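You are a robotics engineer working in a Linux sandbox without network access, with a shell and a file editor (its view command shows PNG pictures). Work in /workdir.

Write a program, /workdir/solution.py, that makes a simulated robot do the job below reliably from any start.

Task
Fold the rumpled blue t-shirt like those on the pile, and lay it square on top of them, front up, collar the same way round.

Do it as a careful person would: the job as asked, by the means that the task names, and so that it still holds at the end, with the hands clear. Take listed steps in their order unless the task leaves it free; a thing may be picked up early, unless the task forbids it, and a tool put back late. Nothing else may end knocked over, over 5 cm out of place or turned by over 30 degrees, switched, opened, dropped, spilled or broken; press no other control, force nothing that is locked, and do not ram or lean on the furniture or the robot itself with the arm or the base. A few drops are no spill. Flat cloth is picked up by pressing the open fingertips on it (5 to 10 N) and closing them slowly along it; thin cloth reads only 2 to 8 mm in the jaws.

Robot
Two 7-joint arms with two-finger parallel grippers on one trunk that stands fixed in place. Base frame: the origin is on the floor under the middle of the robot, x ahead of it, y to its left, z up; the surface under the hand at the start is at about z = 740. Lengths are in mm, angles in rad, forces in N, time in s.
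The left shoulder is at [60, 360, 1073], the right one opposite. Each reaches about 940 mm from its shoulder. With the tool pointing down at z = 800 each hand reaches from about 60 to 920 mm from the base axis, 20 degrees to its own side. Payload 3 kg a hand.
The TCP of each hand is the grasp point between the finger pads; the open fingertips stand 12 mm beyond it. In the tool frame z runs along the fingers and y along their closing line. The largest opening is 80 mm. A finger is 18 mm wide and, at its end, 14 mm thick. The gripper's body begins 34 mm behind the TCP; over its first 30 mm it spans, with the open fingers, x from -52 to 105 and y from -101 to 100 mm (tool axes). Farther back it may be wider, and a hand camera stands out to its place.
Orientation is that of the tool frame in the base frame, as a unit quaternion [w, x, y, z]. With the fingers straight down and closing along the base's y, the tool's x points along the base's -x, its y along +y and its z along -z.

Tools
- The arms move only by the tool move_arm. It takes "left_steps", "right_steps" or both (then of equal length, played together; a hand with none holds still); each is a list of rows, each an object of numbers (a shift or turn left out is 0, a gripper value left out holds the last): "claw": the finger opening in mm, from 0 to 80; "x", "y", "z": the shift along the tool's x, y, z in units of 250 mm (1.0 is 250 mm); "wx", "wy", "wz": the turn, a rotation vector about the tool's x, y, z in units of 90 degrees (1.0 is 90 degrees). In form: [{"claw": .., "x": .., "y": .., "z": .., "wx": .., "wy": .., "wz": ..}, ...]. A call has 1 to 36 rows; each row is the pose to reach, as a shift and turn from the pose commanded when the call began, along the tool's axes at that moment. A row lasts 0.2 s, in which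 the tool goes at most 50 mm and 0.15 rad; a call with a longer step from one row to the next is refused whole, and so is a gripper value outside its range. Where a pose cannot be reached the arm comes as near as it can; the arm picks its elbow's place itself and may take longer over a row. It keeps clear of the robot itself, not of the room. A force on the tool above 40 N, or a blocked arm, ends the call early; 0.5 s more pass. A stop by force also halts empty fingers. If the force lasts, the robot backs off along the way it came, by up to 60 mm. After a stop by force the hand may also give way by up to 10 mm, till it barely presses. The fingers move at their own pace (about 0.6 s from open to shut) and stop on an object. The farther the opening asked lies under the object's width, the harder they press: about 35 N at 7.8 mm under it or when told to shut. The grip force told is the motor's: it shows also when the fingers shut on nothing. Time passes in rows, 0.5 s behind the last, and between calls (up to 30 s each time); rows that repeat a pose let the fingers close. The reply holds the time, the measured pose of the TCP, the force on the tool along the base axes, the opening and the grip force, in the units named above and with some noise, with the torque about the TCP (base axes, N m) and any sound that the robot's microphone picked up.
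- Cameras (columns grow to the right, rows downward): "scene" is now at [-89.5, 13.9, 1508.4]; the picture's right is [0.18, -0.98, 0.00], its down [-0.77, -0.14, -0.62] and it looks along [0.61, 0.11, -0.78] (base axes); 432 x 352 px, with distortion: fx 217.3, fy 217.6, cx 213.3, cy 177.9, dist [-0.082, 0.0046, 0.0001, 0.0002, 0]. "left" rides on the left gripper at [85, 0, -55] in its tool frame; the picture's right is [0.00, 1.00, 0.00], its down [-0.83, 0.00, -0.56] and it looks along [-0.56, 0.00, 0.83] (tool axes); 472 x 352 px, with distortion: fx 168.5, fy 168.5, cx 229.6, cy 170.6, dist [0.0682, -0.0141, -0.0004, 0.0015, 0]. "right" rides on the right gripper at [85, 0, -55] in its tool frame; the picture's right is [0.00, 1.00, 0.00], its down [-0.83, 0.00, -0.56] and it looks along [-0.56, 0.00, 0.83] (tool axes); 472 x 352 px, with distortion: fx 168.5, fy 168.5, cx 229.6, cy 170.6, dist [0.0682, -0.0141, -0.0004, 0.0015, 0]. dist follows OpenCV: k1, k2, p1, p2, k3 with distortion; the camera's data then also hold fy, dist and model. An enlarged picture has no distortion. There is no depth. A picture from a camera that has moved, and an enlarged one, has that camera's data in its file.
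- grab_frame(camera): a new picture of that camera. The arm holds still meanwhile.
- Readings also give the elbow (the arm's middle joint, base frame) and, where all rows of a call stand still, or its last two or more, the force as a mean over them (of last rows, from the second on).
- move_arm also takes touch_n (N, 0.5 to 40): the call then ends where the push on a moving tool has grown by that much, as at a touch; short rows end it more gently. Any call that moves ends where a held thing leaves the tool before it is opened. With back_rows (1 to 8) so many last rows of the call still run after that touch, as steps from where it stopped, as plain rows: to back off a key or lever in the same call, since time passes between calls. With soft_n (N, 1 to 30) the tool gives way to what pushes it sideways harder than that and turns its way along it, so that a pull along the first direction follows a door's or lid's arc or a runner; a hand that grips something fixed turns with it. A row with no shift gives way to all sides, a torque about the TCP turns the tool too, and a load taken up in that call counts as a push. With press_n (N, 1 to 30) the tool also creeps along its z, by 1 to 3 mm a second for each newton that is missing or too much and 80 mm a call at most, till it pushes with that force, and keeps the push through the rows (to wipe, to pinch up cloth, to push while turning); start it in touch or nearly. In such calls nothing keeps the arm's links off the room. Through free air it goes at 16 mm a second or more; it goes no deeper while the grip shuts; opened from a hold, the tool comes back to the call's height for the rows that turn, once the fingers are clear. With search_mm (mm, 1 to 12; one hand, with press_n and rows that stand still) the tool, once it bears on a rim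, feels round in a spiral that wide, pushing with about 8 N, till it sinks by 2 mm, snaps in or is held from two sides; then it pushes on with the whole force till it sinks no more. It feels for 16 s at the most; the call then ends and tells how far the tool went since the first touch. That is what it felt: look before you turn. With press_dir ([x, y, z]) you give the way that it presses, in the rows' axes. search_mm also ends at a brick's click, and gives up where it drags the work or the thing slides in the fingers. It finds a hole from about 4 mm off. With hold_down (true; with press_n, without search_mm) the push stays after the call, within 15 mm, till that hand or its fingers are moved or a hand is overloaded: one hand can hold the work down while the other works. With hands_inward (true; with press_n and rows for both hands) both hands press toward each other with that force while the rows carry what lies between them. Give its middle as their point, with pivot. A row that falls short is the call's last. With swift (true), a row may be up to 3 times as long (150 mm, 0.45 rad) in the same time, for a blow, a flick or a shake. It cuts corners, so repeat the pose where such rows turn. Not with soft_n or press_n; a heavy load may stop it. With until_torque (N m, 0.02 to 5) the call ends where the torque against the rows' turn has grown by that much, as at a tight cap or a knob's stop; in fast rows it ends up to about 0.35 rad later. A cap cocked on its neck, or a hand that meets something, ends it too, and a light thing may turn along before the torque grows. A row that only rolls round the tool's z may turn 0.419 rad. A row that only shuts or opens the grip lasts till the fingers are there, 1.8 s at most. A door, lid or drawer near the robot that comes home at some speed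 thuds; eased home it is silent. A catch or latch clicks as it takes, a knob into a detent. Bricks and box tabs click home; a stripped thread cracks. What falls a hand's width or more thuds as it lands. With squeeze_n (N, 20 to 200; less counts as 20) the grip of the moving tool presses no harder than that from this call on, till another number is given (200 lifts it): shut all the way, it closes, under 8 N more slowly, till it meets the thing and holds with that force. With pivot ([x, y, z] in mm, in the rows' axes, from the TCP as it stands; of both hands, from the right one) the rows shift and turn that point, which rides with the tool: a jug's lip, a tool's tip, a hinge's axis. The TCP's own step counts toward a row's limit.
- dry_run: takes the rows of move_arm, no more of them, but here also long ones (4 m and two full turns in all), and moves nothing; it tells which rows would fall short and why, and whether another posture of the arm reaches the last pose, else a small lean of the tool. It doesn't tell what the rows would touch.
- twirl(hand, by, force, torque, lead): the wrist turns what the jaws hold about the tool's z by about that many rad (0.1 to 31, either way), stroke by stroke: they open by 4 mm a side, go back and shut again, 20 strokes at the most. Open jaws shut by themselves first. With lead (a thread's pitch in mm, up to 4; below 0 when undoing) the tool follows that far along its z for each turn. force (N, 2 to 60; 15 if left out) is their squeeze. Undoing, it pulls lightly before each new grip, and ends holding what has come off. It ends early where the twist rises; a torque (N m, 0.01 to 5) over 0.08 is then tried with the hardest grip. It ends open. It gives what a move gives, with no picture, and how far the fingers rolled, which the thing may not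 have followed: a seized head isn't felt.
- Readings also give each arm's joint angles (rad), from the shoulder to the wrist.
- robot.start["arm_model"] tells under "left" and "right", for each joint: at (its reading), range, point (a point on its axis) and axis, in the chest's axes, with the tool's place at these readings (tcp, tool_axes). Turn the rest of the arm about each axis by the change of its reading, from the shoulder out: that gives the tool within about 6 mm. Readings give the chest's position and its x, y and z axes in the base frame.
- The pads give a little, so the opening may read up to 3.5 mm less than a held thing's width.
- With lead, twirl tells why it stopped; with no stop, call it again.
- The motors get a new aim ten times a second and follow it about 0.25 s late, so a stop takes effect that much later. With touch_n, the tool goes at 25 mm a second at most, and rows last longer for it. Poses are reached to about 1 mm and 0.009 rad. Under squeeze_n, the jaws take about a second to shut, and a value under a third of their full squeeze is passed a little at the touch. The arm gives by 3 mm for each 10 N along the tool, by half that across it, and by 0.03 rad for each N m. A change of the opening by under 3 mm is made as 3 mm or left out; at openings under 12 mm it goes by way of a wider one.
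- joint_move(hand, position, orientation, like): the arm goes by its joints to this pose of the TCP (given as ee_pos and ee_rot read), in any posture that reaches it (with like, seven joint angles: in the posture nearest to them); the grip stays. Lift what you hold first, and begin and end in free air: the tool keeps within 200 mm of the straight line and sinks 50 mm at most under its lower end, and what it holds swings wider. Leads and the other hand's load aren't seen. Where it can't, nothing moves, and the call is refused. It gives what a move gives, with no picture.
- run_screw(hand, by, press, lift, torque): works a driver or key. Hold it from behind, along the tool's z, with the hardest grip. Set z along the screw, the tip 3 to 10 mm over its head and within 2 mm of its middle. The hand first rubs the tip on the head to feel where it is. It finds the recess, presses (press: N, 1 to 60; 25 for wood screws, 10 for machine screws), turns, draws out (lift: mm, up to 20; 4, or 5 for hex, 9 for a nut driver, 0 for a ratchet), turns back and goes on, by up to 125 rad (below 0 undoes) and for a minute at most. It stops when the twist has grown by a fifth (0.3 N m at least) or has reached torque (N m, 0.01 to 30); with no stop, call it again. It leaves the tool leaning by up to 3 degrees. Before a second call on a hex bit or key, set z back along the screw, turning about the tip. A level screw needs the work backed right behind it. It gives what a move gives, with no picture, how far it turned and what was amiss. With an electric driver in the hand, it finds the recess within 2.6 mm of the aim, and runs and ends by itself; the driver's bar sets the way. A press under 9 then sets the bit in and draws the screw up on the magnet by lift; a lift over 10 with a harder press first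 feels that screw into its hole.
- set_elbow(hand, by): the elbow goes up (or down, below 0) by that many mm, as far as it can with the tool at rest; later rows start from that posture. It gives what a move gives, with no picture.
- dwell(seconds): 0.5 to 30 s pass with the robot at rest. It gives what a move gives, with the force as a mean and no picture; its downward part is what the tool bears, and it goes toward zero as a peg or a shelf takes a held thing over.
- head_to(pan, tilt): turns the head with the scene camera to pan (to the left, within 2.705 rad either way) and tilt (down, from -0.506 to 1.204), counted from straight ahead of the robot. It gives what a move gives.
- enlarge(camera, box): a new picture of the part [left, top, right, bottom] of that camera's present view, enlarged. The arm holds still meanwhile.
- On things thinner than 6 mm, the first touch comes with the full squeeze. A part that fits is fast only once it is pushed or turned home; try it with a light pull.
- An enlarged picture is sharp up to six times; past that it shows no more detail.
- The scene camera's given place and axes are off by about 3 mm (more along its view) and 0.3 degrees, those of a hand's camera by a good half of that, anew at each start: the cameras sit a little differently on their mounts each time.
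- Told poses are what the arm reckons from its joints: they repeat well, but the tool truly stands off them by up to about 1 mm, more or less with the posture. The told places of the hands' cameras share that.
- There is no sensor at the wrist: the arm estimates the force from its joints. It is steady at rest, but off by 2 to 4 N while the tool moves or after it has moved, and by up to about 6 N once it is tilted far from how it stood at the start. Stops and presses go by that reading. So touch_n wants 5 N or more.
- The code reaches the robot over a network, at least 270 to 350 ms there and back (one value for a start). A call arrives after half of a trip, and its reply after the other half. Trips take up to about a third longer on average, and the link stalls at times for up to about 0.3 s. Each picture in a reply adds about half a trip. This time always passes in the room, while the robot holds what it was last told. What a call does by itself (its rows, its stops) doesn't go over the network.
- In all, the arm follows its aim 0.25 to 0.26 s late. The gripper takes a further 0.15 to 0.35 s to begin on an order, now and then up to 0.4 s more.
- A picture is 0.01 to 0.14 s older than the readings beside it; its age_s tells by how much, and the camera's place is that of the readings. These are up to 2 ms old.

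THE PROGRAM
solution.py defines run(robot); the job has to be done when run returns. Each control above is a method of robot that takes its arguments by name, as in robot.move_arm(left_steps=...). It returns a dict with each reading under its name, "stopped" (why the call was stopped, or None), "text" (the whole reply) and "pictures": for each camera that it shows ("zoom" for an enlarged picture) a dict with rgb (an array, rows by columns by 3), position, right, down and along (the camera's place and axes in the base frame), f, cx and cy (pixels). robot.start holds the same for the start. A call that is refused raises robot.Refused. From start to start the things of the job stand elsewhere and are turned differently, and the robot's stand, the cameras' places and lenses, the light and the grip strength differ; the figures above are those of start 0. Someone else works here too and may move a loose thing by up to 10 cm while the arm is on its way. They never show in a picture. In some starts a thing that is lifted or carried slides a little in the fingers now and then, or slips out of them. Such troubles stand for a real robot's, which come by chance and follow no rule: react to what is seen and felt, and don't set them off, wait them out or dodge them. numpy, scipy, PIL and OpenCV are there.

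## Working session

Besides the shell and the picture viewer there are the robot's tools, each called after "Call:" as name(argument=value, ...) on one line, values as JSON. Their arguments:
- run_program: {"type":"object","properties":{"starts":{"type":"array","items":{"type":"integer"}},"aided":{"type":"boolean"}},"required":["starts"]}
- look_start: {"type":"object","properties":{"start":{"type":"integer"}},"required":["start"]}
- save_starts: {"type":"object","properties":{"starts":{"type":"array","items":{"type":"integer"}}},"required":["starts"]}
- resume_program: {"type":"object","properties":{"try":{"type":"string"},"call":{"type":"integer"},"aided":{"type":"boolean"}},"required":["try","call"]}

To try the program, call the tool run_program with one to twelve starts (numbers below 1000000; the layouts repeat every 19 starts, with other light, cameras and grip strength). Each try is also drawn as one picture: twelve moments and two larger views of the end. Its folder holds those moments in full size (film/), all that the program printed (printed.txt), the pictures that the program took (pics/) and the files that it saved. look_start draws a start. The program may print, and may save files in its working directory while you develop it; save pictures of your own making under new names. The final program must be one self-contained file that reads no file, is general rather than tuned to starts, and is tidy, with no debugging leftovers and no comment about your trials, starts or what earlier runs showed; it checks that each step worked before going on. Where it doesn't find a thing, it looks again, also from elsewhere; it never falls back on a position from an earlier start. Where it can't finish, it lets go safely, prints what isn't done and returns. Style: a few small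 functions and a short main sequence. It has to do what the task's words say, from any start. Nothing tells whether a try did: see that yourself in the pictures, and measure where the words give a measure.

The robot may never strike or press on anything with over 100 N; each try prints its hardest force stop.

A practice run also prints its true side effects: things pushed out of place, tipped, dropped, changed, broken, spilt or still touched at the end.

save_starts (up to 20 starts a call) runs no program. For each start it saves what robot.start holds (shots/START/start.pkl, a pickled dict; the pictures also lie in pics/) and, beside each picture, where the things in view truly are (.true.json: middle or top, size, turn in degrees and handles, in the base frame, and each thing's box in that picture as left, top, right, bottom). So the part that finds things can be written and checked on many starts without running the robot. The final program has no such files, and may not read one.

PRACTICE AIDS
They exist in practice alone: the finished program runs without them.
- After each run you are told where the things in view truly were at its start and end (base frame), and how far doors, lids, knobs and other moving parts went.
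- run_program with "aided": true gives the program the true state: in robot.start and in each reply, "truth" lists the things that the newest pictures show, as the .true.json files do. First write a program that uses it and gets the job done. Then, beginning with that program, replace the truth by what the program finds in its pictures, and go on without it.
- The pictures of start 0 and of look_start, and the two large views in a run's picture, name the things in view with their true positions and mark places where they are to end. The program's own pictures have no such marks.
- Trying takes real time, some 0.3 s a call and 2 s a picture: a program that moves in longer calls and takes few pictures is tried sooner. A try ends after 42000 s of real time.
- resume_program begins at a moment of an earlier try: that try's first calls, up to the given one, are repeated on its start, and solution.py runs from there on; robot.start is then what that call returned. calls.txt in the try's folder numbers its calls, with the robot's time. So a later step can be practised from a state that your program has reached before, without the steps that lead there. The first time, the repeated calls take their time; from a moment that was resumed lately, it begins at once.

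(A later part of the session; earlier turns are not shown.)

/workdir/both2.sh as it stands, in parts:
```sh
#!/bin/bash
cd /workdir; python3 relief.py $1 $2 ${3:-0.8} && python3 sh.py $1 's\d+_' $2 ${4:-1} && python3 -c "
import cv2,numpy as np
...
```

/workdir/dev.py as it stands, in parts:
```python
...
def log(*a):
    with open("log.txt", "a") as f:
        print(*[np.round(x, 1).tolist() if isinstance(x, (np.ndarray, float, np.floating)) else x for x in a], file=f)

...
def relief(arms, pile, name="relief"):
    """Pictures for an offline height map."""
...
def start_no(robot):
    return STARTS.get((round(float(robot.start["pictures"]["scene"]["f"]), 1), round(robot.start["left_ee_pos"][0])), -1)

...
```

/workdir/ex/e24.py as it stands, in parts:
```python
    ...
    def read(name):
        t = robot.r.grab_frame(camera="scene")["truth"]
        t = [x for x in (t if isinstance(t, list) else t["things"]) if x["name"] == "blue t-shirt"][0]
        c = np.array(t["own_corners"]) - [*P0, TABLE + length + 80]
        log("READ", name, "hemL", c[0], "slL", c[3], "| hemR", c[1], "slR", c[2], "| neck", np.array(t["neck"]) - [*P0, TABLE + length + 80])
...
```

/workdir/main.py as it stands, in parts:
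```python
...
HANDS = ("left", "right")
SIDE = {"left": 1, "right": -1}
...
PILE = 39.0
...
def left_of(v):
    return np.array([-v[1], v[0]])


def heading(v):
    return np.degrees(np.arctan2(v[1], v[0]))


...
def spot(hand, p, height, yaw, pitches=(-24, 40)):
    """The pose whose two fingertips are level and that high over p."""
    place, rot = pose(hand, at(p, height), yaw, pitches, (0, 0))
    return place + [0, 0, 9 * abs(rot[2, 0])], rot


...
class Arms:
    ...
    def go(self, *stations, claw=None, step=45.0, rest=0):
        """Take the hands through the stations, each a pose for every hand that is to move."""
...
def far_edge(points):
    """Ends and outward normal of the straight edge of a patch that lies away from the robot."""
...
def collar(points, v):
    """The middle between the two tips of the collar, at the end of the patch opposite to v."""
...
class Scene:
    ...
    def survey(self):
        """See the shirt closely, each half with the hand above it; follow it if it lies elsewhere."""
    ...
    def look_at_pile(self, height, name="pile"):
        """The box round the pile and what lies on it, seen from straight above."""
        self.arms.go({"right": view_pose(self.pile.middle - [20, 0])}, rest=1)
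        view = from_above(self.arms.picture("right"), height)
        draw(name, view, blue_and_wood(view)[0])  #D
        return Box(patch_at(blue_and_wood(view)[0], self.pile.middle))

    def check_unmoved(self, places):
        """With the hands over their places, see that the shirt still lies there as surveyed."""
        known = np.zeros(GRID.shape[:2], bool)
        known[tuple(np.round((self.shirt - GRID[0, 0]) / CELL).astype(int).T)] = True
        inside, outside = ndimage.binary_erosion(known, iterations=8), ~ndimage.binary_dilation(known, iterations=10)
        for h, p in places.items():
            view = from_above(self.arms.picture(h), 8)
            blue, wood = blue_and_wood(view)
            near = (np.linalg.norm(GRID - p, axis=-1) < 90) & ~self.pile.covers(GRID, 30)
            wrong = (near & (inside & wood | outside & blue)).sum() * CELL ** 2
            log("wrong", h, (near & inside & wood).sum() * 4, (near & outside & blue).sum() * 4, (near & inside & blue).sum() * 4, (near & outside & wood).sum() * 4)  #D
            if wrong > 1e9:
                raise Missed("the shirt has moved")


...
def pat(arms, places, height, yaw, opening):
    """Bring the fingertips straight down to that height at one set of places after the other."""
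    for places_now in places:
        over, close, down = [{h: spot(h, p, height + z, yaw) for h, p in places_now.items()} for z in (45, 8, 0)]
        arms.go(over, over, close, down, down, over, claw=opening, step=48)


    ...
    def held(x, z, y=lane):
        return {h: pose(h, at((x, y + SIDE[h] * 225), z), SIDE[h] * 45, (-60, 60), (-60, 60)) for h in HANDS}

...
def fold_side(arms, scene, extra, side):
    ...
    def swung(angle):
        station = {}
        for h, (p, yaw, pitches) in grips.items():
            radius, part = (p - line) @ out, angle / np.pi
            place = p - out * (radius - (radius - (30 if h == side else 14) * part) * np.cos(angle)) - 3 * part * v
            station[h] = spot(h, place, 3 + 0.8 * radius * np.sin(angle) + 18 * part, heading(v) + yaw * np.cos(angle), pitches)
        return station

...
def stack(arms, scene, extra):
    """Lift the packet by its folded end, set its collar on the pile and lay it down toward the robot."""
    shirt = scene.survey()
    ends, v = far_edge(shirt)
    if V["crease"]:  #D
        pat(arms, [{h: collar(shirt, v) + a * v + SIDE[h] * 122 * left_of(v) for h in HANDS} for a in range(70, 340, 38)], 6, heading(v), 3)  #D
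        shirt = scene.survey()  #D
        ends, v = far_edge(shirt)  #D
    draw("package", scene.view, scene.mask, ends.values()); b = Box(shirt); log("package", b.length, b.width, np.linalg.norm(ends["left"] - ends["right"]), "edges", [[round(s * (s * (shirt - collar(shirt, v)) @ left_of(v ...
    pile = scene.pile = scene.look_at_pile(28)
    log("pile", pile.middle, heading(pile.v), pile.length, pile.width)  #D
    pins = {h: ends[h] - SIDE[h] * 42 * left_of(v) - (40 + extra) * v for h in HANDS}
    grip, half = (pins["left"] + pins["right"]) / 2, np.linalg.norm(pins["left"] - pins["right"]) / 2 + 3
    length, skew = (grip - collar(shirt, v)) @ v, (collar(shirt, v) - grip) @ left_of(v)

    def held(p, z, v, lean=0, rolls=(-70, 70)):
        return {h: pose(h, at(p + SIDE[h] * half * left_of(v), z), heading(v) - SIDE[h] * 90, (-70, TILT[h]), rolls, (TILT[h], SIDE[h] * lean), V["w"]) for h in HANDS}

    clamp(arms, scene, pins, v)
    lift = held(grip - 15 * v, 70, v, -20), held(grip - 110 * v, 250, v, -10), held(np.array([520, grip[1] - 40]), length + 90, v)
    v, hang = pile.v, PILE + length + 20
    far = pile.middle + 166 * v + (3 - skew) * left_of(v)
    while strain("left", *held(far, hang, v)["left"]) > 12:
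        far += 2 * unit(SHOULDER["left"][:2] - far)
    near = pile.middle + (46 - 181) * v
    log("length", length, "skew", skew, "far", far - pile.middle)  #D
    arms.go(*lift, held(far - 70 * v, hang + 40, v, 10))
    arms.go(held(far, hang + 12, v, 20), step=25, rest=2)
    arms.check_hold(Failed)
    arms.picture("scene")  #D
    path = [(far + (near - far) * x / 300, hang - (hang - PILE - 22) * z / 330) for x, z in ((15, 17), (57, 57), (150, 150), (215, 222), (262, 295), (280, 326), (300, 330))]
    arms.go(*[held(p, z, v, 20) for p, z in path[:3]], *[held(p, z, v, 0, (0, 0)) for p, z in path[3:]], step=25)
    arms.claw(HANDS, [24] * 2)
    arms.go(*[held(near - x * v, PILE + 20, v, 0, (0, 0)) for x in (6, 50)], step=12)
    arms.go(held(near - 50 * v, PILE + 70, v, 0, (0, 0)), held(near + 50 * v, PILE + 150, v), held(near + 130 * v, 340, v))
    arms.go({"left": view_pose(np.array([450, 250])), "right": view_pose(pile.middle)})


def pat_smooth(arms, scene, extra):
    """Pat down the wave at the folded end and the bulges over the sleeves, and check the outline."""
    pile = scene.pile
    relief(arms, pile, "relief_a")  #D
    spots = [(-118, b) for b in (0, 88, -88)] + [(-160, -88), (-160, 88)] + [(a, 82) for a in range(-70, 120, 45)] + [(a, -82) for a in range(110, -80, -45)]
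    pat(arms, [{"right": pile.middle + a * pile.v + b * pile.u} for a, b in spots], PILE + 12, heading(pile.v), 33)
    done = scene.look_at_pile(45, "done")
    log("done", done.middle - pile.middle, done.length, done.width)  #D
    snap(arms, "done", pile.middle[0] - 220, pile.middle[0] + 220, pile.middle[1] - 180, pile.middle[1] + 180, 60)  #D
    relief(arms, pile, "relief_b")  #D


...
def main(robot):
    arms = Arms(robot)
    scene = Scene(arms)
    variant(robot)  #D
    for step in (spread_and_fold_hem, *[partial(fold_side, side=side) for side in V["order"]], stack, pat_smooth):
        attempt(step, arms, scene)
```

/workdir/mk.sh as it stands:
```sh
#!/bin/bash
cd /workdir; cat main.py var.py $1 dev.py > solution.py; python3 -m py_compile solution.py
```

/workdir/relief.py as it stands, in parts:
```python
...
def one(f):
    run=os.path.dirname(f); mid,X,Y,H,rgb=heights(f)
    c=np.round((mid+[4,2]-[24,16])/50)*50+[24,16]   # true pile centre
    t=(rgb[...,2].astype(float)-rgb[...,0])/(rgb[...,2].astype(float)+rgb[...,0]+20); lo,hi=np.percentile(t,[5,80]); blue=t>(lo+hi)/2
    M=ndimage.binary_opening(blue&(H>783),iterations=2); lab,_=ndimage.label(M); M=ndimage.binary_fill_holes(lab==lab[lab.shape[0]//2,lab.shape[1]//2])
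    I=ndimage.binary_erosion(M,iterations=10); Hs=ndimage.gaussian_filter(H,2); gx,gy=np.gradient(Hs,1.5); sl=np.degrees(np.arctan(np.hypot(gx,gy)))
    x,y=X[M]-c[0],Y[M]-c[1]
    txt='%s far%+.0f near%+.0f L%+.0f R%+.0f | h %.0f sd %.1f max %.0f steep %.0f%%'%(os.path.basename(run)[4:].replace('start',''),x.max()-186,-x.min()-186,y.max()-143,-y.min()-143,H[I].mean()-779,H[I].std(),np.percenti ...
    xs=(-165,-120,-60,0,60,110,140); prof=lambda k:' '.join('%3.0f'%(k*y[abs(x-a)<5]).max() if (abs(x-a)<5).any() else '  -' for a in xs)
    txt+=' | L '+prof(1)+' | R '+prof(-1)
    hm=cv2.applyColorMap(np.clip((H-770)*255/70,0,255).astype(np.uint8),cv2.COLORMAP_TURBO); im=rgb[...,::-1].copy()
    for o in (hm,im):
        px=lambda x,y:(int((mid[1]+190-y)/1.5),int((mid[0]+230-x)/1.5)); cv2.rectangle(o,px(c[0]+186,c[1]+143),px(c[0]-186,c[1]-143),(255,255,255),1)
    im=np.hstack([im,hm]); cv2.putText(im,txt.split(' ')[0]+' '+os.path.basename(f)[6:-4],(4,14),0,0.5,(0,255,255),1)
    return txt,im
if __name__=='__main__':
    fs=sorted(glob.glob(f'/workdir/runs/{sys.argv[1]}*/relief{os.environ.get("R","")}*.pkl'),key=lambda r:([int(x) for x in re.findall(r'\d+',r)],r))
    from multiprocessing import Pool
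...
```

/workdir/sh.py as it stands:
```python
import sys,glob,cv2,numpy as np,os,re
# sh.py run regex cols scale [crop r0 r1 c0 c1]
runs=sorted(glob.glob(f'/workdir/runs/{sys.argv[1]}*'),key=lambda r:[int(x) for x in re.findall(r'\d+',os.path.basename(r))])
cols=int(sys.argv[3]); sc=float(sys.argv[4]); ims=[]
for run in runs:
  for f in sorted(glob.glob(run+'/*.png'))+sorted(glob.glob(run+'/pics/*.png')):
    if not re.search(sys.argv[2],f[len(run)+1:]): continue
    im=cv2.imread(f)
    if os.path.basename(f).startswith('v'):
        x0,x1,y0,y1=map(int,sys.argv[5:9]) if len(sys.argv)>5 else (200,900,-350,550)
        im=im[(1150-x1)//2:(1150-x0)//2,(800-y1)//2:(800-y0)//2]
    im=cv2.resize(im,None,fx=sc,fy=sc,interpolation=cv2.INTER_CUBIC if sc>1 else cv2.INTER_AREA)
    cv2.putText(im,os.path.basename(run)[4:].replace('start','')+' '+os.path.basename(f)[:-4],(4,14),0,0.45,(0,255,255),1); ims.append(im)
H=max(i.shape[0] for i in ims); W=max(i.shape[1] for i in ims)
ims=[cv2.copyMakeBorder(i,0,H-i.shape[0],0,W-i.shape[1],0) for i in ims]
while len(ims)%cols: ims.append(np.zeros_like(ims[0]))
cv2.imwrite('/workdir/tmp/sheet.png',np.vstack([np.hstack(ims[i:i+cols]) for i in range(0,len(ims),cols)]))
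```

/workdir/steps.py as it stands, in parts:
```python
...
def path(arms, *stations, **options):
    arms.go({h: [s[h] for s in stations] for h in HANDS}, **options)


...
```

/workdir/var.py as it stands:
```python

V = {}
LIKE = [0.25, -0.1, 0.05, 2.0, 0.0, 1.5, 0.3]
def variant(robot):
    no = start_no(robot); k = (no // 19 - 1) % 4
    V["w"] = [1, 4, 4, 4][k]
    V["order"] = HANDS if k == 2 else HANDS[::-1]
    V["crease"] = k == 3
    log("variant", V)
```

View /workdir/tmp/relief.png

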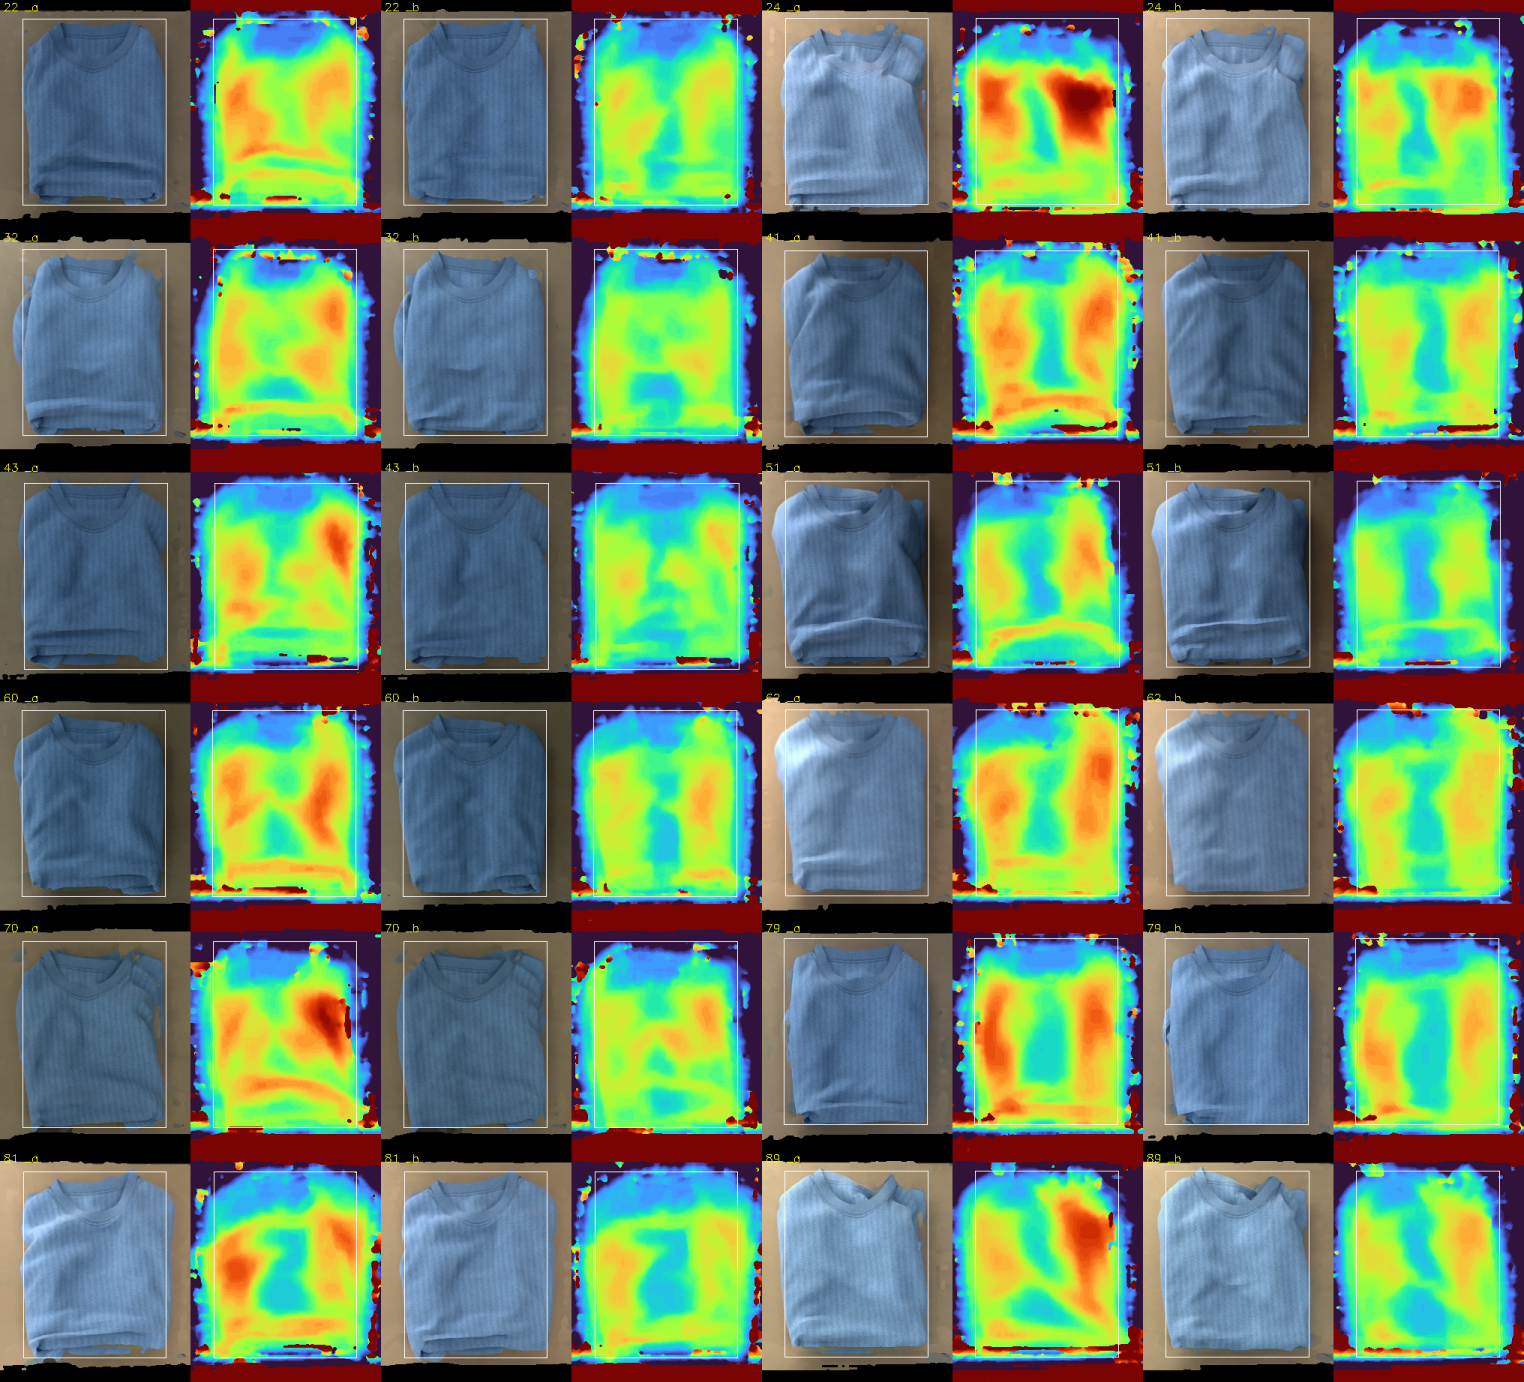

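```bash
cd /workdir && python3 - <<'EOF'
s=open('relief.py').read()
s=s.replace("    hm=cv2.applyColorMap","""    xs=(-165,-120,-60,0,60,110,140); prof=lambda k:' '.join('%3.0f'%(k*y[abs(x-a)<5]).max() if (abs(x-a)<5).any() else '  -' for a in xs)
    txt+=' | L '+prof(1)+' | R '+prof(-1)
    hm=cv2.applyColorMap""").replace("relief*.pkl'","relief{os.environ.get(\"R\",\"\")}*.pkl'")
open('relief.py','w').write(s)
EOF
R=_b python3 relief.py 027 4 0.75 | sed 's/| h.*%//'; python3 sh.py 027 's\d+_done' 4 0.8
```

```text
22 far-5 near-2 L+6 R+1  | L 132 135 137 141 147 137 128 | R 138 141 142 142 141 132 123
24 far-23 near+13 L+11 R+2  | L 139 146 152 152 149 145 122 | R 143 145 142 130 131 131 104
32 far-5 near+1 L+20 R-3  | L 132 141 145 162 151 138 121 | R 137 138 137 135 137 131 105
41 far+4 near-7 L+9 R+6  | L 122 130 139 142 148 149 130 | R 128 139 145 148 148 142 134
43 far+6 near-2 L+13 R+1  | L 144 146 152 152 156 152 144 | R 134 141 142 141 141 142 136
51 far-12 near-4 L+25 R+1  | L 133 142 150 156 168 153 133 | R 140 143 138 132 125 125 119
60 far-7 near-6 L+19 R+2  | L 117 132 146 152 161 158 135 | R 132 138 139 145 144 138 129
62 far+1 near-8 L+23 R-4  | L 125 131 140 149 160 164 143 | R 136 139 137 137 139 139 134
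70 far-21 near+9 L+15 R-2  | L 134 138 150 156 156 147 122 | R 139 141 136 132 133 132 123
79 far-5 near+3 L+5 R+6  | L 123 127 135 148 133 136 127 | R 143 146 146 149 147 143 132
81 far+5 near+7 L+11 R+18  | L 131 142 146 154 149 145 136 | R 143 148 154 157 158 161 151
89 far+2 near-13 L+16 R+5  | L 131 141 150 155 158 155 149 | R 147 145 145 139 132 129 120
```

View /workdir/tmp/sheet.png

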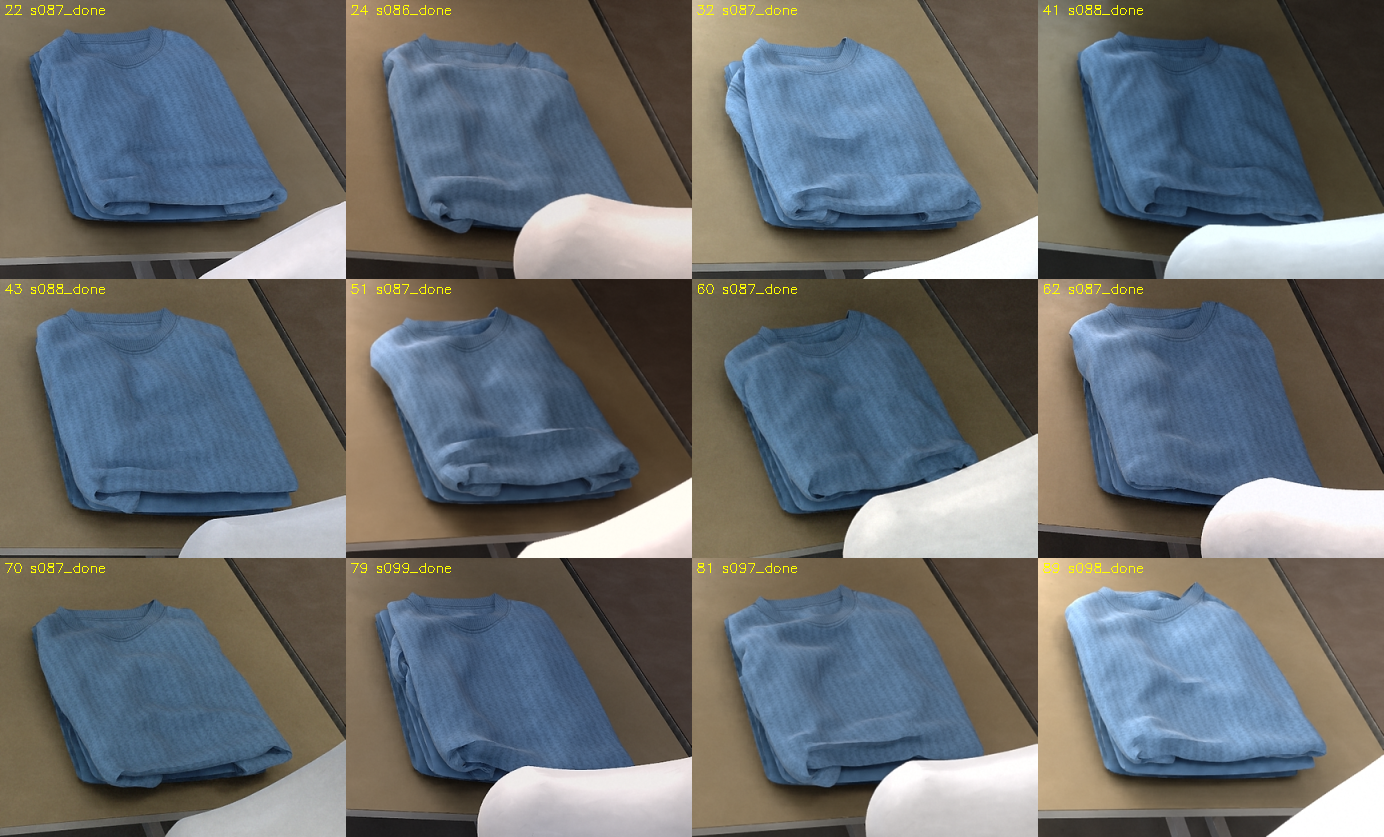

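```bash
cd /workdir && python3 - <<'EOF'
s=open('main.py').read()
def rep(a,b):
    global s
    assert s.count(a)==1,(s.count(a),a); s=s.replace(a,b)
rep('''    if V["crease"]:  #D
        pat(arms, [{h: collar(shirt, v) + a * v + SIDE[h] * 122 * left_of(v) for h in HANDS} for a in range(70, 340, 38)], 6, heading(v), 3)  #D
        shirt = scene.survey()  #D
        ends, v = far_edge(shirt)  #D
''','')
rep("(30 if h == side else 14)","(35 if h == side else 3)")
rep("far = pile.middle + 166 * v + (3 - skew) * left_of(v)","far = pile.middle + 161 * v - (1 + skew) * left_of(v)")
rep('''held(far, hang, v)["left"]) > 12''','''held(far, hang, v)["left"]) > 16''')
rep("near = pile.middle + (46 - 181) * v","near = pile.middle - 135 * v + 4 * left_of(v)")
rep("held(far - 70 * v, hang + 40, v, 10))","held(far - 70 * v, hang + 40, v, V['lean'] - 10))")
rep("held(far, hang + 12, v, 20)","held(far, hang + 12, v, V['lean'])")
rep("held(p, z, v, 20) for p, z in path[:3]","held(p, z, v, V['lean']) for p, z in path[:3]")
rep('''    relief(arms, pile, "relief_a")  #D
''','')
rep('''    done = scene.look_at_pile(45, "done")''','''    relief(arms, pile, "relief_a")  #D
    for s in (1, -1):
        def beside(a, gap, height=1):
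            return {"right": spot("right", pile.middle + a * pile.v + s * (pile.width / 2 + 9 + gap) * pile.u, PILE + height, heading(pile.v) + 90, (8 * s, 40))}

        arms.go(beside(-120 * s, 45, 110), claw=26)
        arms.go(*[beside(a * s, gap) for a in (-120, -40, 40, 120) for gap in (45, 20, 0, 0, 45)], beside(120 * s, 45, 110))
    done = scene.look_at_pile(45, "done")''')
rep('''for side in V["order"]]''','''for side in ("right", "left")]''')
rep("if wrong > 1e9:","if wrong > 900:")
open('main.py','w').write(s)
open('var.py','w').write('''
V = {}
LIKE = [0.25, -0.1, 0.05, 2.0, 0.0, 1.5, 0.3]
def variant(robot):
    no = start_no(robot); k = {3: 0, 11: 1, 12: 2, 17: 3, 4: 0, 7: 1, 16: 2, 18: 3, 10: 2, 14: 0, 15: 1, 13: 2}.get(no, 0)
    V["w"] = [1, 1, 2, 2][k]
    V["lean"] = [20, -4, -4, 20][k]
    log("variant", V)
''')
EOF
./mk.sh
```

```text
(no output)
```

Call:
run_program(starts=[3,11,12,17,4,7,16,18,10,14,15,13], aided=true)

```text
start 3: the program ran to its end; ended at 15 s after 11 calls; force stops 1, the hardest at 50 N; side effects: ln tee is still touched; picture: runs/028_start3/film.png
truly, at the start (base frame, mm): blue t-shirt middle [563.0, 4.0, 751.0], its own corners (two of the hem, then the upper outer ends) [[337.0, 253.0, 742.0], [305.0, -187.0, 741.0], [681.0, -265.0, 763.0], [726.0, 224.0, 741.0]], the middle of its top edge [720.0, -23.0, 742.0], 56% lying open; folded blue t-shirt middle [474.0, -484.0, 769.0], turned -89.0 degrees; folded blue t-shirt middle [491.0, -479.0, 749.0], turned -91.0 degrees
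truly, at the end (base frame, mm): blue t-shirt middle [560.0, 4.0, 751.0], its own corners (two of the hem, then the upper outer ends) [[342.0, 249.0, 742.0], [309.0, -183.0, 742.0], [681.0, -265.0, 763.0], [726.0, 224.0, 741.0]], the middle of its top edge [720.0, -23.0, 742.0], 58% lying open; folded blue t-shirt middle [491.0, -479.0, 749.0], turned -91.0 degrees; folded blue t-shirt middle [474.0, -484.0, 769.0], turned -89.0 degrees
EXC Failed('stopped in row 1 (right hand): the force on the tool passed its limit at 50 N (the readings are from after the stop); the commanded pose is now the measured one')

start 11: the program ran to its end; ended at 224 s after 104 calls; force stops 0; side effects: none; picture: runs/028_start11/film.png
truly, at the start (base frame, mm): blue t-shirt middle [534.0, -46.0, 751.0], its own corners (two of the hem, then the upper outer ends) [[284.0, 180.0, 742.0], [296.0, -261.0, 741.0], [676.0, -304.0, 760.0], [674.0, 189.0, 741.0]], the middle of its top edge [692.0, -57.0, 742.0], 56% lying open; folded blue t-shirt middle [474.0, -484.0, 769.0], turned -89.0 degrees; folded blue t-shirt middle [491.0, -479.0, 749.0], turned -91.0 degrees
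truly, at the end (base frame, mm): blue t-shirt middle [452.0, -480.0, 792.0], its own corners (two of the hem, then the upper outer ends) [[466.0, -432.0, 781.0], [495.0, -536.0, 785.0], [474.0, -501.0, 780.0], [472.0, -412.0, 781.0]], the middle of its top edge [656.0, -483.0, 780.0], 29% lying open; folded blue t-shirt middle [474.0, -484.0, 769.0], turned -89.0 degrees; folded blue t-shirt middle [491.0, -479.0, 749.0], turned -91.0 degrees

start 12: the program ran to its end; ended at 243 s after 106 calls; force stops 0; side effects: none; picture: runs/028_start12/film.png
truly, at the start (base frame, mm): blue t-shirt middle [573.0, -21.0, 751.0], its own corners (two of the hem, then the upper outer ends) [[324.0, 207.0, 742.0], [333.0, -235.0, 741.0], [714.0, -278.0, 762.0], [714.0, 213.0, 741.0]], the middle of its top edge [731.0, -33.0, 742.0], 56% lying open; folded blue t-shirt middle [474.0, -484.0, 769.0], turned -89.0 degrees; folded blue t-shirt middle [491.0, -479.0, 749.0], turned -91.0 degrees
truly, at the end (base frame, mm): blue t-shirt middle [447.0, -485.0, 792.0], its own corners (two of the hem, then the upper outer ends) [[526.0, -457.0, 781.0], [538.0, -531.0, 781.0], [459.0, -558.0, 780.0], [488.0, -388.0, 780.0]], the middle of its top edge [640.0, -486.0, 781.0], 27% lying open; folded blue t-shirt middle [474.0, -484.0, 769.0], turned -89.0 degrees; folded blue t-shirt middle [491.0, -479.0, 749.0], turned -91.0 degrees

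start 17: the program ran to its end; ended at 235 s after 106 calls; force stops 0; side effects: none; picture: runs/028_start17/film.png
truly, at the start (base frame, mm): blue t-shirt middle [561.0, -9.0, 751.0], its own corners (two of the hem, then the upper outer ends) [[301.0, 205.0, 742.0], [333.0, -235.0, 741.0], [716.0, -258.0, 762.0], [690.0, 232.0, 741.0]], the middle of its top edge [720.0, -13.0, 742.0], 55% lying open; folded blue t-shirt middle [474.0, -484.0, 769.0], turned -89.0 degrees; folded blue t-shirt middle [491.0, -479.0, 749.0], turned -91.0 degrees
truly, at the end (base frame, mm): blue t-shirt middle [448.0, -482.0, 792.0], its own corners (two of the hem, then the upper outer ends) [[500.0, -435.0, 786.0], [545.0, -559.0, 801.0], [482.0, -512.0, 780.0], [468.0, -418.0, 780.0]], the middle of its top edge [640.0, -478.0, 781.0], 28% lying open; folded blue t-shirt middle [473.0, -484.0, 769.0], turned -89.0 degrees; folded blue t-shirt middle [491.0, -479.0, 749.0], turned -91.0 degrees

start 4: the program ran to its end; ended at 229 s after 105 calls; force stops 0; side effects: none; picture: runs/028_start4/film.png
truly, at the start (base frame, mm): blue t-shirt middle [568.0, 43.0, 751.0], its own corners (two of the hem, then the upper outer ends) [[292.0, 237.0, 742.0], [358.0, -200.0, 741.0], [741.0, -194.0, 763.0], [679.0, 293.0, 741.0]], the middle of its top edge [727.0, 51.0, 742.0], 56% lying open; folded blue t-shirt middle [474.0, -434.0, 769.0], turned -89.0 degrees; folded blue t-shirt middle [491.0, -429.0, 749.0], turned -91.0 degrees
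truly, at the end (base frame, mm): blue t-shirt middle [452.0, -431.0, 792.0], its own corners (two of the hem, then the upper outer ends) [[481.0, -383.0, 781.0], [561.0, -475.0, 783.0], [460.0, -463.0, 781.0], [475.0, -289.0, 756.0]], the middle of its top edge [640.0, -448.0, 781.0], 28% lying open; folded blue t-shirt middle [474.0, -434.0, 769.0], turned -89.0 degrees; folded blue t-shirt middle [491.0, -429.0, 749.0], turned -91.0 degrees

start 7: the program ran to its end; ended at 229 s after 105 calls; force stops 0; side effects: none; picture: runs/028_start7/film.png
truly, at the start (base frame, mm): blue t-shirt middle [564.0, 41.0, 751.0], its own corners (two of the hem, then the upper outer ends) [[298.0, 248.0, 742.0], [342.0, -191.0, 741.0], [725.0, -204.0, 762.0], [686.0, 286.0, 741.0]], the middle of its top edge [723.0, 42.0, 742.0], 55% lying open; folded blue t-shirt middle [474.0, -434.0, 769.0], turned -89.0 degrees; folded blue t-shirt middle [491.0, -429.0, 749.0], turned -91.0 degrees
truly, at the end (base frame, mm): blue t-shirt middle [437.0, -431.0, 793.0], its own corners (two of the hem, then the upper outer ends) [[520.0, -425.0, 781.0], [515.0, -476.0, 781.0], [456.0, -438.0, 781.0], [479.0, -346.0, 780.0]], the middle of its top edge [632.0, -445.0, 781.0], 26% lying open; folded blue t-shirt middle [474.0, -434.0, 769.0], turned -89.0 degrees; folded blue t-shirt middle [491.0, -429.0, 749.0], turned -91.0 degrees

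start 16: the program ran to its end; ended at 226 s after 105 calls; force stops 0; side effects: none; picture: runs/028_start16/film.png
truly, at the start (base frame, mm): blue t-shirt middle [563.0, 74.0, 751.0], its own corners (two of the hem, then the upper outer ends) [[299.0, 283.0, 742.0], [339.0, -156.0, 741.0], [722.0, -173.0, 763.0], [688.0, 317.0, 741.0]], the middle of its top edge [722.0, 73.0, 742.0], 56% lying open; folded blue t-shirt middle [474.0, -434.0, 769.0], turned -89.0 degrees; folded blue t-shirt middle [491.0, -429.0, 749.0], turned -91.0 degrees
truly, at the end (base frame, mm): blue t-shirt middle [438.0, -440.0, 792.0], its own corners (two of the hem, then the upper outer ends) [[511.0, -431.0, 789.0], [510.0, -481.0, 780.0], [456.0, -463.0, 780.0], [464.0, -361.0, 785.0]], the middle of its top edge [632.0, -446.0, 781.0], 26% lying open; folded blue t-shirt middle [474.0, -434.0, 769.0], turned -89.0 degrees; folded blue t-shirt middle [491.0, -429.0, 749.0], turned -91.0 degrees

start 18: the program ran to its end; ended at 226 s after 104 calls; force stops 0; side effects: none; picture: runs/028_start18/film.png
truly, at the start (base frame, mm): blue t-shirt middle [552.0, 22.0, 751.0], its own corners (two of the hem, then the upper outer ends) [[305.0, 251.0, 742.0], [310.0, -190.0, 741.0], [691.0, -236.0, 763.0], [696.0, 254.0, 741.0]], the middle of its top edge [710.0, 8.0, 742.0], 56% lying open; folded blue t-shirt middle [474.0, -434.0, 769.0], turned -89.0 degrees; folded blue t-shirt middle [491.0, -429.0, 749.0], turned -91.0 degrees
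truly, at the end (base frame, mm): blue t-shirt middle [443.0, -433.0, 791.0], its own corners (two of the hem, then the upper outer ends) [[486.0, -387.0, 787.0], [516.0, -498.0, 798.0], [483.0, -456.0, 781.0], [482.0, -431.0, 782.0]], the middle of its top edge [633.0, -442.0, 781.0], 29% lying open; folded blue t-shirt middle [474.0, -434.0, 769.0], turned -89.0 degrees; folded blue t-shirt middle [491.0, -429.0, 749.0], turned -91.0 degrees

start 10: the program ran to its end; ended at 242 s after 105 calls; force stops 0; side effects: none; picture: runs/028_start10/film.png
truly, at the start (base frame, mm): blue t-shirt middle [682.0, 78.0, 751.0], its own corners (two of the hem, then the upper outer ends) [[424.0, 295.0, 742.0], [452.0, -146.0, 741.0], [834.0, -173.0, 762.0], [814.0, 317.0, 741.0]], the middle of its top edge [841.0, 72.0, 742.0], 56% lying open; folded blue t-shirt middle [574.0, -384.0, 769.0], turned -89.0 degrees; folded blue t-shirt middle [591.0, -379.0, 749.0], turned -91.0 degrees
truly, at the end (base frame, mm): blue t-shirt middle [554.0, -386.0, 792.0], its own corners (two of the hem, then the upper outer ends) [[627.0, -344.0, 782.0], [631.0, -439.0, 786.0], [574.0, -397.0, 790.0], [558.0, -292.0, 780.0]], the middle of its top edge [750.0, -408.0, 781.0], 28% lying open; folded blue t-shirt middle [574.0, -384.0, 769.0], turned -89.0 degrees; folded blue t-shirt middle [591.0, -379.0, 749.0], turned -91.0 degrees

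start 14: the program ran to its end; ended at 226 s after 106 calls; force stops 0; side effects: none; picture: runs/028_start14/film.png
truly, at the start (base frame, mm): blue t-shirt middle [550.0, 163.0, 751.0], its own corners (two of the hem, then the upper outer ends) [[289.0, 377.0, 742.0], [323.0, -63.0, 741.0], [705.0, -85.0, 763.0], [679.0, 405.0, 741.0]], the middle of its top edge [709.0, 160.0, 742.0], 55% lying open; folded blue t-shirt middle [474.0, -334.0, 769.0], turned -89.0 degrees; folded blue t-shirt middle [491.0, -329.0, 749.0], turned -91.0 degrees
truly, at the end (base frame, mm): blue t-shirt middle [457.0, -335.0, 792.0], its own corners (two of the hem, then the upper outer ends) [[488.0, -235.0, 781.0], [552.0, -396.0, 792.0], [481.0, -343.0, 789.0], [490.0, -222.0, 780.0]], the middle of its top edge [641.0, -350.0, 781.0], 28% lying open; folded blue t-shirt middle [474.0, -334.0, 769.0], turned -89.0 degrees; folded blue t-shirt middle [491.0, -329.0, 749.0], turned -91.0 degrees

start 15: the program ran to its end; ended at 238 s after 105 calls; force stops 0; side effects: none; picture: runs/028_start15/film.png
truly, at the start (base frame, mm): blue t-shirt middle [610.0, 40.0, 751.0], its own corners (two of the hem, then the upper outer ends) [[360.0, 267.0, 742.0], [371.0, -174.0, 741.0], [752.0, -216.0, 763.0], [751.0, 274.0, 741.0]], the middle of its top edge [768.0, 29.0, 742.0], 56% lying open; folded blue t-shirt middle [524.0, -434.0, 769.0], turned -89.0 degrees; folded blue t-shirt middle [541.0, -429.0, 749.0], turned -91.0 degrees
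truly, at the end (base frame, mm): blue t-shirt middle [498.0, -433.0, 792.0], its own corners (two of the hem, then the upper outer ends) [[561.0, -359.0, 781.0], [578.0, -485.0, 798.0], [539.0, -509.0, 780.0], [491.0, -345.0, 780.0]], the middle of its top edge [689.0, -445.0, 781.0], 27% lying open; folded blue t-shirt middle [524.0, -434.0, 769.0], turned -89.0 degrees; folded blue t-shirt middle [541.0, -429.0, 749.0], turned -91.0 degrees

start 13: the program ran to its end; ended at 236 s after 107 calls; force stops 0; side effects: none; picture: runs/028_start13/film.png
truly, at the start (base frame, mm): blue t-shirt middle [622.0, -20.0, 751.0], its own corners (two of the hem, then the upper outer ends) [[361.0, 193.0, 742.0], [395.0, -247.0, 741.0], [778.0, -268.0, 763.0], [750.0, 222.0, 741.0]], the middle of its top edge [781.0, -23.0, 742.0], 56% lying open; folded blue t-shirt middle [524.0, -484.0, 769.0], turned -89.0 degrees; folded blue t-shirt middle [541.0, -479.0, 749.0], turned -91.0 degrees
truly, at the end (base frame, mm): blue t-shirt middle [489.0, -480.0, 791.0], its own corners (two of the hem, then the upper outer ends) [[557.0, -445.0, 781.0], [575.0, -556.0, 802.0], [512.0, -499.0, 788.0], [517.0, -428.0, 783.0]], the middle of its top edge [678.0, -488.0, 781.0], 28% lying open; folded blue t-shirt middle [524.0, -484.0, 769.0], turned -89.0 degrees; folded blue t-shirt middle [541.0, -479.0, 749.0], turned -91.0 degrees
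```

```bash
cd /workdir && python3 sum.py 028 | cut -c1-250; python3 relief.py 028 4 0.75 | sed 's/ steep//'; for s in 3 11 12; do sed -e 's/ q\[[^]]*\]//g' runs/028_start$s/log.txt | grep '^#' | sed -n '4,8p' | cut -c1-200; done
```

```text
3: w:1,lean:20 !!stopped in row 1 (right hand): the force on the tool passed its limit at 50 N (the reading !!stopped"] or "a hand fell %.0f mm short of its place" % miss) !!stopped in row 1 (right hand): the force on the tool passed its limit at 50 
4: w:1,lean:20 P 378 292 277 edges [[134,141,147,150,145],[-138,-140,-141,-138,-133]] o8.5/7.8 skew -5.7 far [160.8,8.8] done [-3.3, 8.1] 368.0 308.0 
     necks [655,-451,796][640,-448,781] sleeves [460,-463,781][475,-289,756] top_z: 822
7: w:1,lean:-4 P 377 273 262 edges [[131,128,128,127,127],[-136,-138,-143,-143,-140]] o7.9/7.0 skew 6.1 far [161.1,-5.8] done [-9.6, 3.8] 356.2 280.3 
     necks [636,-453,797][632,-445,781] sleeves [456,-438,781][479,-346,780] top_z: 824
10: w:2,lean:-4 P 378 290 271 edges [[149,152,153,152,146],[-133,-136,-137,-134,-128]] o8.4/6.5 skew -8.3 far [160.8,10.1] done [7.9, -1.0] 370.0 302.0 
     necks [758,-399,801][750,-408,781] sleeves [574,-397,790][558,-292,780] top_z: 817
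11: w:1,lean:-4 P 372 294 281 edges [[135,137,140,148,150],[-145,-145,-146,-142,-132]] o8.5/8.0 skew -9.2 far [160.8,12.0] done [1.1, 1.7] 376.0 306.0 
     necks [659,-476,783][656,-483,780] sleeves [474,-501,780][472,-412,781] top_z: 820
12: w:2,lean:-4 P 376 287 271 edges [[143,141,142,142,142],[-141,-141,-140,-136,-132]] o7.6/7.6 skew -6.0 far [160.9,7.9] done [-5.3, -0.2] 367.2 286.6 
     necks [666,-481,811][640,-486,781] sleeves [459,-558,780][488,-388,780] top_z: 818
13: w:2,lean:-4 P 378 280 269 edges [[138,140,141,142,142],[-136,-139,-139,-136,-131]] o7.0/8.4 skew -4.8 far [152.6,18.0] done [-9.3, 5.3] 362.0 302.0 
     necks [688,-474,803][678,-488,781] sleeves [512,-499,788][517,-428,783] top_z: 814
14: w:1,lean:20 P 374 292 278 edges [[135,141,147,148,146],[-141,-143,-145,-142,-134]] o8.6/8.6 skew -4.7 far [160.8,7.9] done [7.0, 3.6] 358.0 308.0 
     necks [641,-349,796][641,-350,781] sleeves [481,-343,789][490,-222,780] top_z: 819
15: w:1,lean:-4 P 376 290 272 edges [[136,140,145,146,147],[-138,-140,-141,-136,-130]] o8.7/8.7 skew -8.6 far [160.8,10.4] done [-1.1, -0.8] 370.0 288.0 
     necks [704,-448,797][689,-445,781] sleeves [539,-509,780][491,-345,780] top_z: 819
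16: w:2,lean:-4 P 376 284 274 edges [[131,133,137,139,141],[-141,-143,-147,-143,-137]] o6.7/8.9 skew -2.5 far [160.9,4.5] done [-8.9, -4.0] 363.9 291.0 
     necks [647,-440,797][632,-446,781] sleeves [456,-463,780][464,-361,785] top_z: 821
17: w:2,lean:20 P 376 284 270 edges [[141,142,141,140,138],[-133,-140,-143,-142,-134]] o7.0/8.0 skew -0.8 far [161.0,2.7] done [-4.0, 6.1] 372.0 294.0 
     necks [672,-480,805][640,-478,781] sleeves [482,-512,780][468,-418,780] top_z: 814
18: w:2,lean:20 P 375 285 268 edges [[132,133,138,139,136],[-144,-147,-146,-144,-137]] o7.4/7.4 skew 0.6 far [161.0,1.2] done [-3.0, 1.2] 380.0 294.0 
     necks [652,-439,788][633,-442,781] sleeves [483,-456,781][482,-431,782] top_z: 816
4 far-12 near+5 L+18 R-1 | h 27 sd 8.3 max 42 13% | L 139 145 157 152 146 140 130 | R 139 142 140 142 136 139 116
4 far-12 near+5 L+17 R-1 | h 27 sd 8.3 max 42 12% | L 139 145 143 154 146 140 130 | R 137 142 142 140 137 140 113
7 far-27 near+6 L-0 R-7 | h 23 sd 6.2 max 40 15% | L 137 140 143 140 134 123 101 | R 132 136 135 129 127 127  10
7 far-27 near+6 L-2 R-7 | h 22 sd 6.2 max 40 14% | L 137 140 140 140 134 125 101 | R 130 135 135 130 127 127  12
10 far+5 near-8 L+7 R+5 | h 24 sd 8.2 max 40 9% | L  98 135 138 149 150 135 113 | R 135 142 147 147 144 132 129
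10 far+5 near-8 L+1 R+5 | h 25 sd 8.2 max 41 8% | L 105 134 137 141 143 137 113 | R 135 142 147 147 144 132 133
11 far-8 near+0 L+16 R+5 | h 23 sd 7.6 max 40 4% | L 131 138 143 156 159 150 138 | R 136 145 148 147 147 135 120
11 far-8 near+2 L+6 R+4 | h 23 sd 7.7 max 41 3% | L 131 137 138 146 149 146 138 | R 136 144 147 147 145 133 117
12 far-8 near-1 L-7 R+3 | h 21 sd 7.5 max 36 7% | L 132 133 136 135 133 135 129 | R 138 141 141 138 138 141 128
12 far-9 near-1 L-7 R+1 | h 22 sd 7.5 max 38 7% | L 132 133 136 135 132 135 129 | R 138 140 141 138 137 140 125
13 far-24 near+9 L+17 R+0 | h 26 sd 6.4 max 36 6% | L 139 143 145 160 158 148 121 | R 134 134 139 143 136 134 107
13 far-23 near+11 L+11 R+0 | h 26 sd 6.5 max 36 6% | L 139 143 143 151 154 146 113 | R 134 134 139 143 136 133 109
14 far-12 near-12 L+18 R+3 | h 22 sd 6.8 max 38 9% | L 100 134 140 157 149 149 131 | R 136 143 145 145 145 143 124
14 far-11 near-12 L+6 R+2 | h 22 sd 7.0 max 38 9% | L 101 136 140 137 145 146 134 | R 136 143 143 143 143 142 127
15 far-5 near+2 L-2 R-2 | h 24 sd 7.6 max 38 8% | L 136 138 136 141 136 130 106 | R 137 140 141 140 134 123  93
15 far-5 near+2 L-4 R-2 | h 25 sd 7.6 max 40 9% | L 135 138 135 139 135 132 103 | R 137 138 141 140 134 132  96
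16 far-25 near+5 L-3 R+2 | h 24 sd 6.2 max 38 9% | L 137 138 138 131 129 119  93 | R 141 145 144 141 141 126  97
16 far-25 near+5 L-3 R+2 | h 24 sd 6.3 max 40 9% | L 137 138 138 131 129 117  93 | R 141 145 144 141 141 124  96
17 far-7 near+1 L+10 R-3 | h 23 sd 6.9 max 35 8% | L 132 138 145 153 151 150 141 | R 131 134 135 138 140 132 126
17 far-5 near+1 L+5 R-3 | h 23 sd 7.0 max 35 8% | L 129 138 142 147 148 145 139 | R 131 134 135 138 138 131 129
18 far-8 near+5 L-1 R+4 | h 25 sd 7.6 max 38 9% | L 135 138 141 142 139 136 124 | R 137 138 141 147 146 137 126
18 far-7 near+5 L-4 R+4 | h 26 sd 7.6 max 38 9% | L 133 136 139 139 138 135 121 | R 138 137 141 146 144 137 123
#9 move_arm t=11.6/13 l[329,236,762] F-0.2 o40.0 r[309,-180,762] F0.5 o40.0
#10 move_arm t=14.2/52 l[329,235,758] F8.1 o3.5 r[308,-179,756] F2.1 o3.5
#11 move_arm t=15.1/70 l[328,235,759] F2.8 o3.5 r[307,-179,756] F0.8 o3.5 stops so far: 1, the hardest at 50 N | stopped in row 1 (right hand): the force on the tool passed its limit at 50 N (the read
#9 move_arm t=10.6/14 l[283,162,763] F0.9 o40.0 r[300,-253,762] F3.4 o40.0
#10 move_arm t=13.8/62 l[282,159,758] F8.5 o3.9 r[298,-251,759] F7.1 o4.1
#11 move_arm t=15.1/94 l[301,160,806] F-1.5 o3.6 r[318,-251,807] F0.9 o4.1
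#12 move_arm t=20.4/214 l[230,263,1432] F-3.1 o3.6 r[231,-186,1432] F1.1 o4.1
#13 move_arm t=24.8/317 l[787,266,1004] F-0.4 o3.6 r[786,-186,1004] F1.9 o4.1
#9 move_arm t=11.2/12 l[318,191,762] F-1.2 o40.0 r[336,-227,761] F2.0 o40.0
#10 move_arm t=14.4/57 l[318,190,758] F2.4 o3.2 r[336,-226,757] F5.7 o3.6
#11 move_arm t=15.7/89 l[336,191,806] F0.3 o3.2 r[355,-226,805] F-2.1 o3.6
#12 move_arm t=21.2/226 l[223,265,1431] F-0.4 o3.2 r[222,-183,1431] F-1.9 o3.6
#13 move_arm t=22.4/262 l[223,265,1432] F-0.6 o3.2 r[223,-185,1432] F-2.3 o3.6
```

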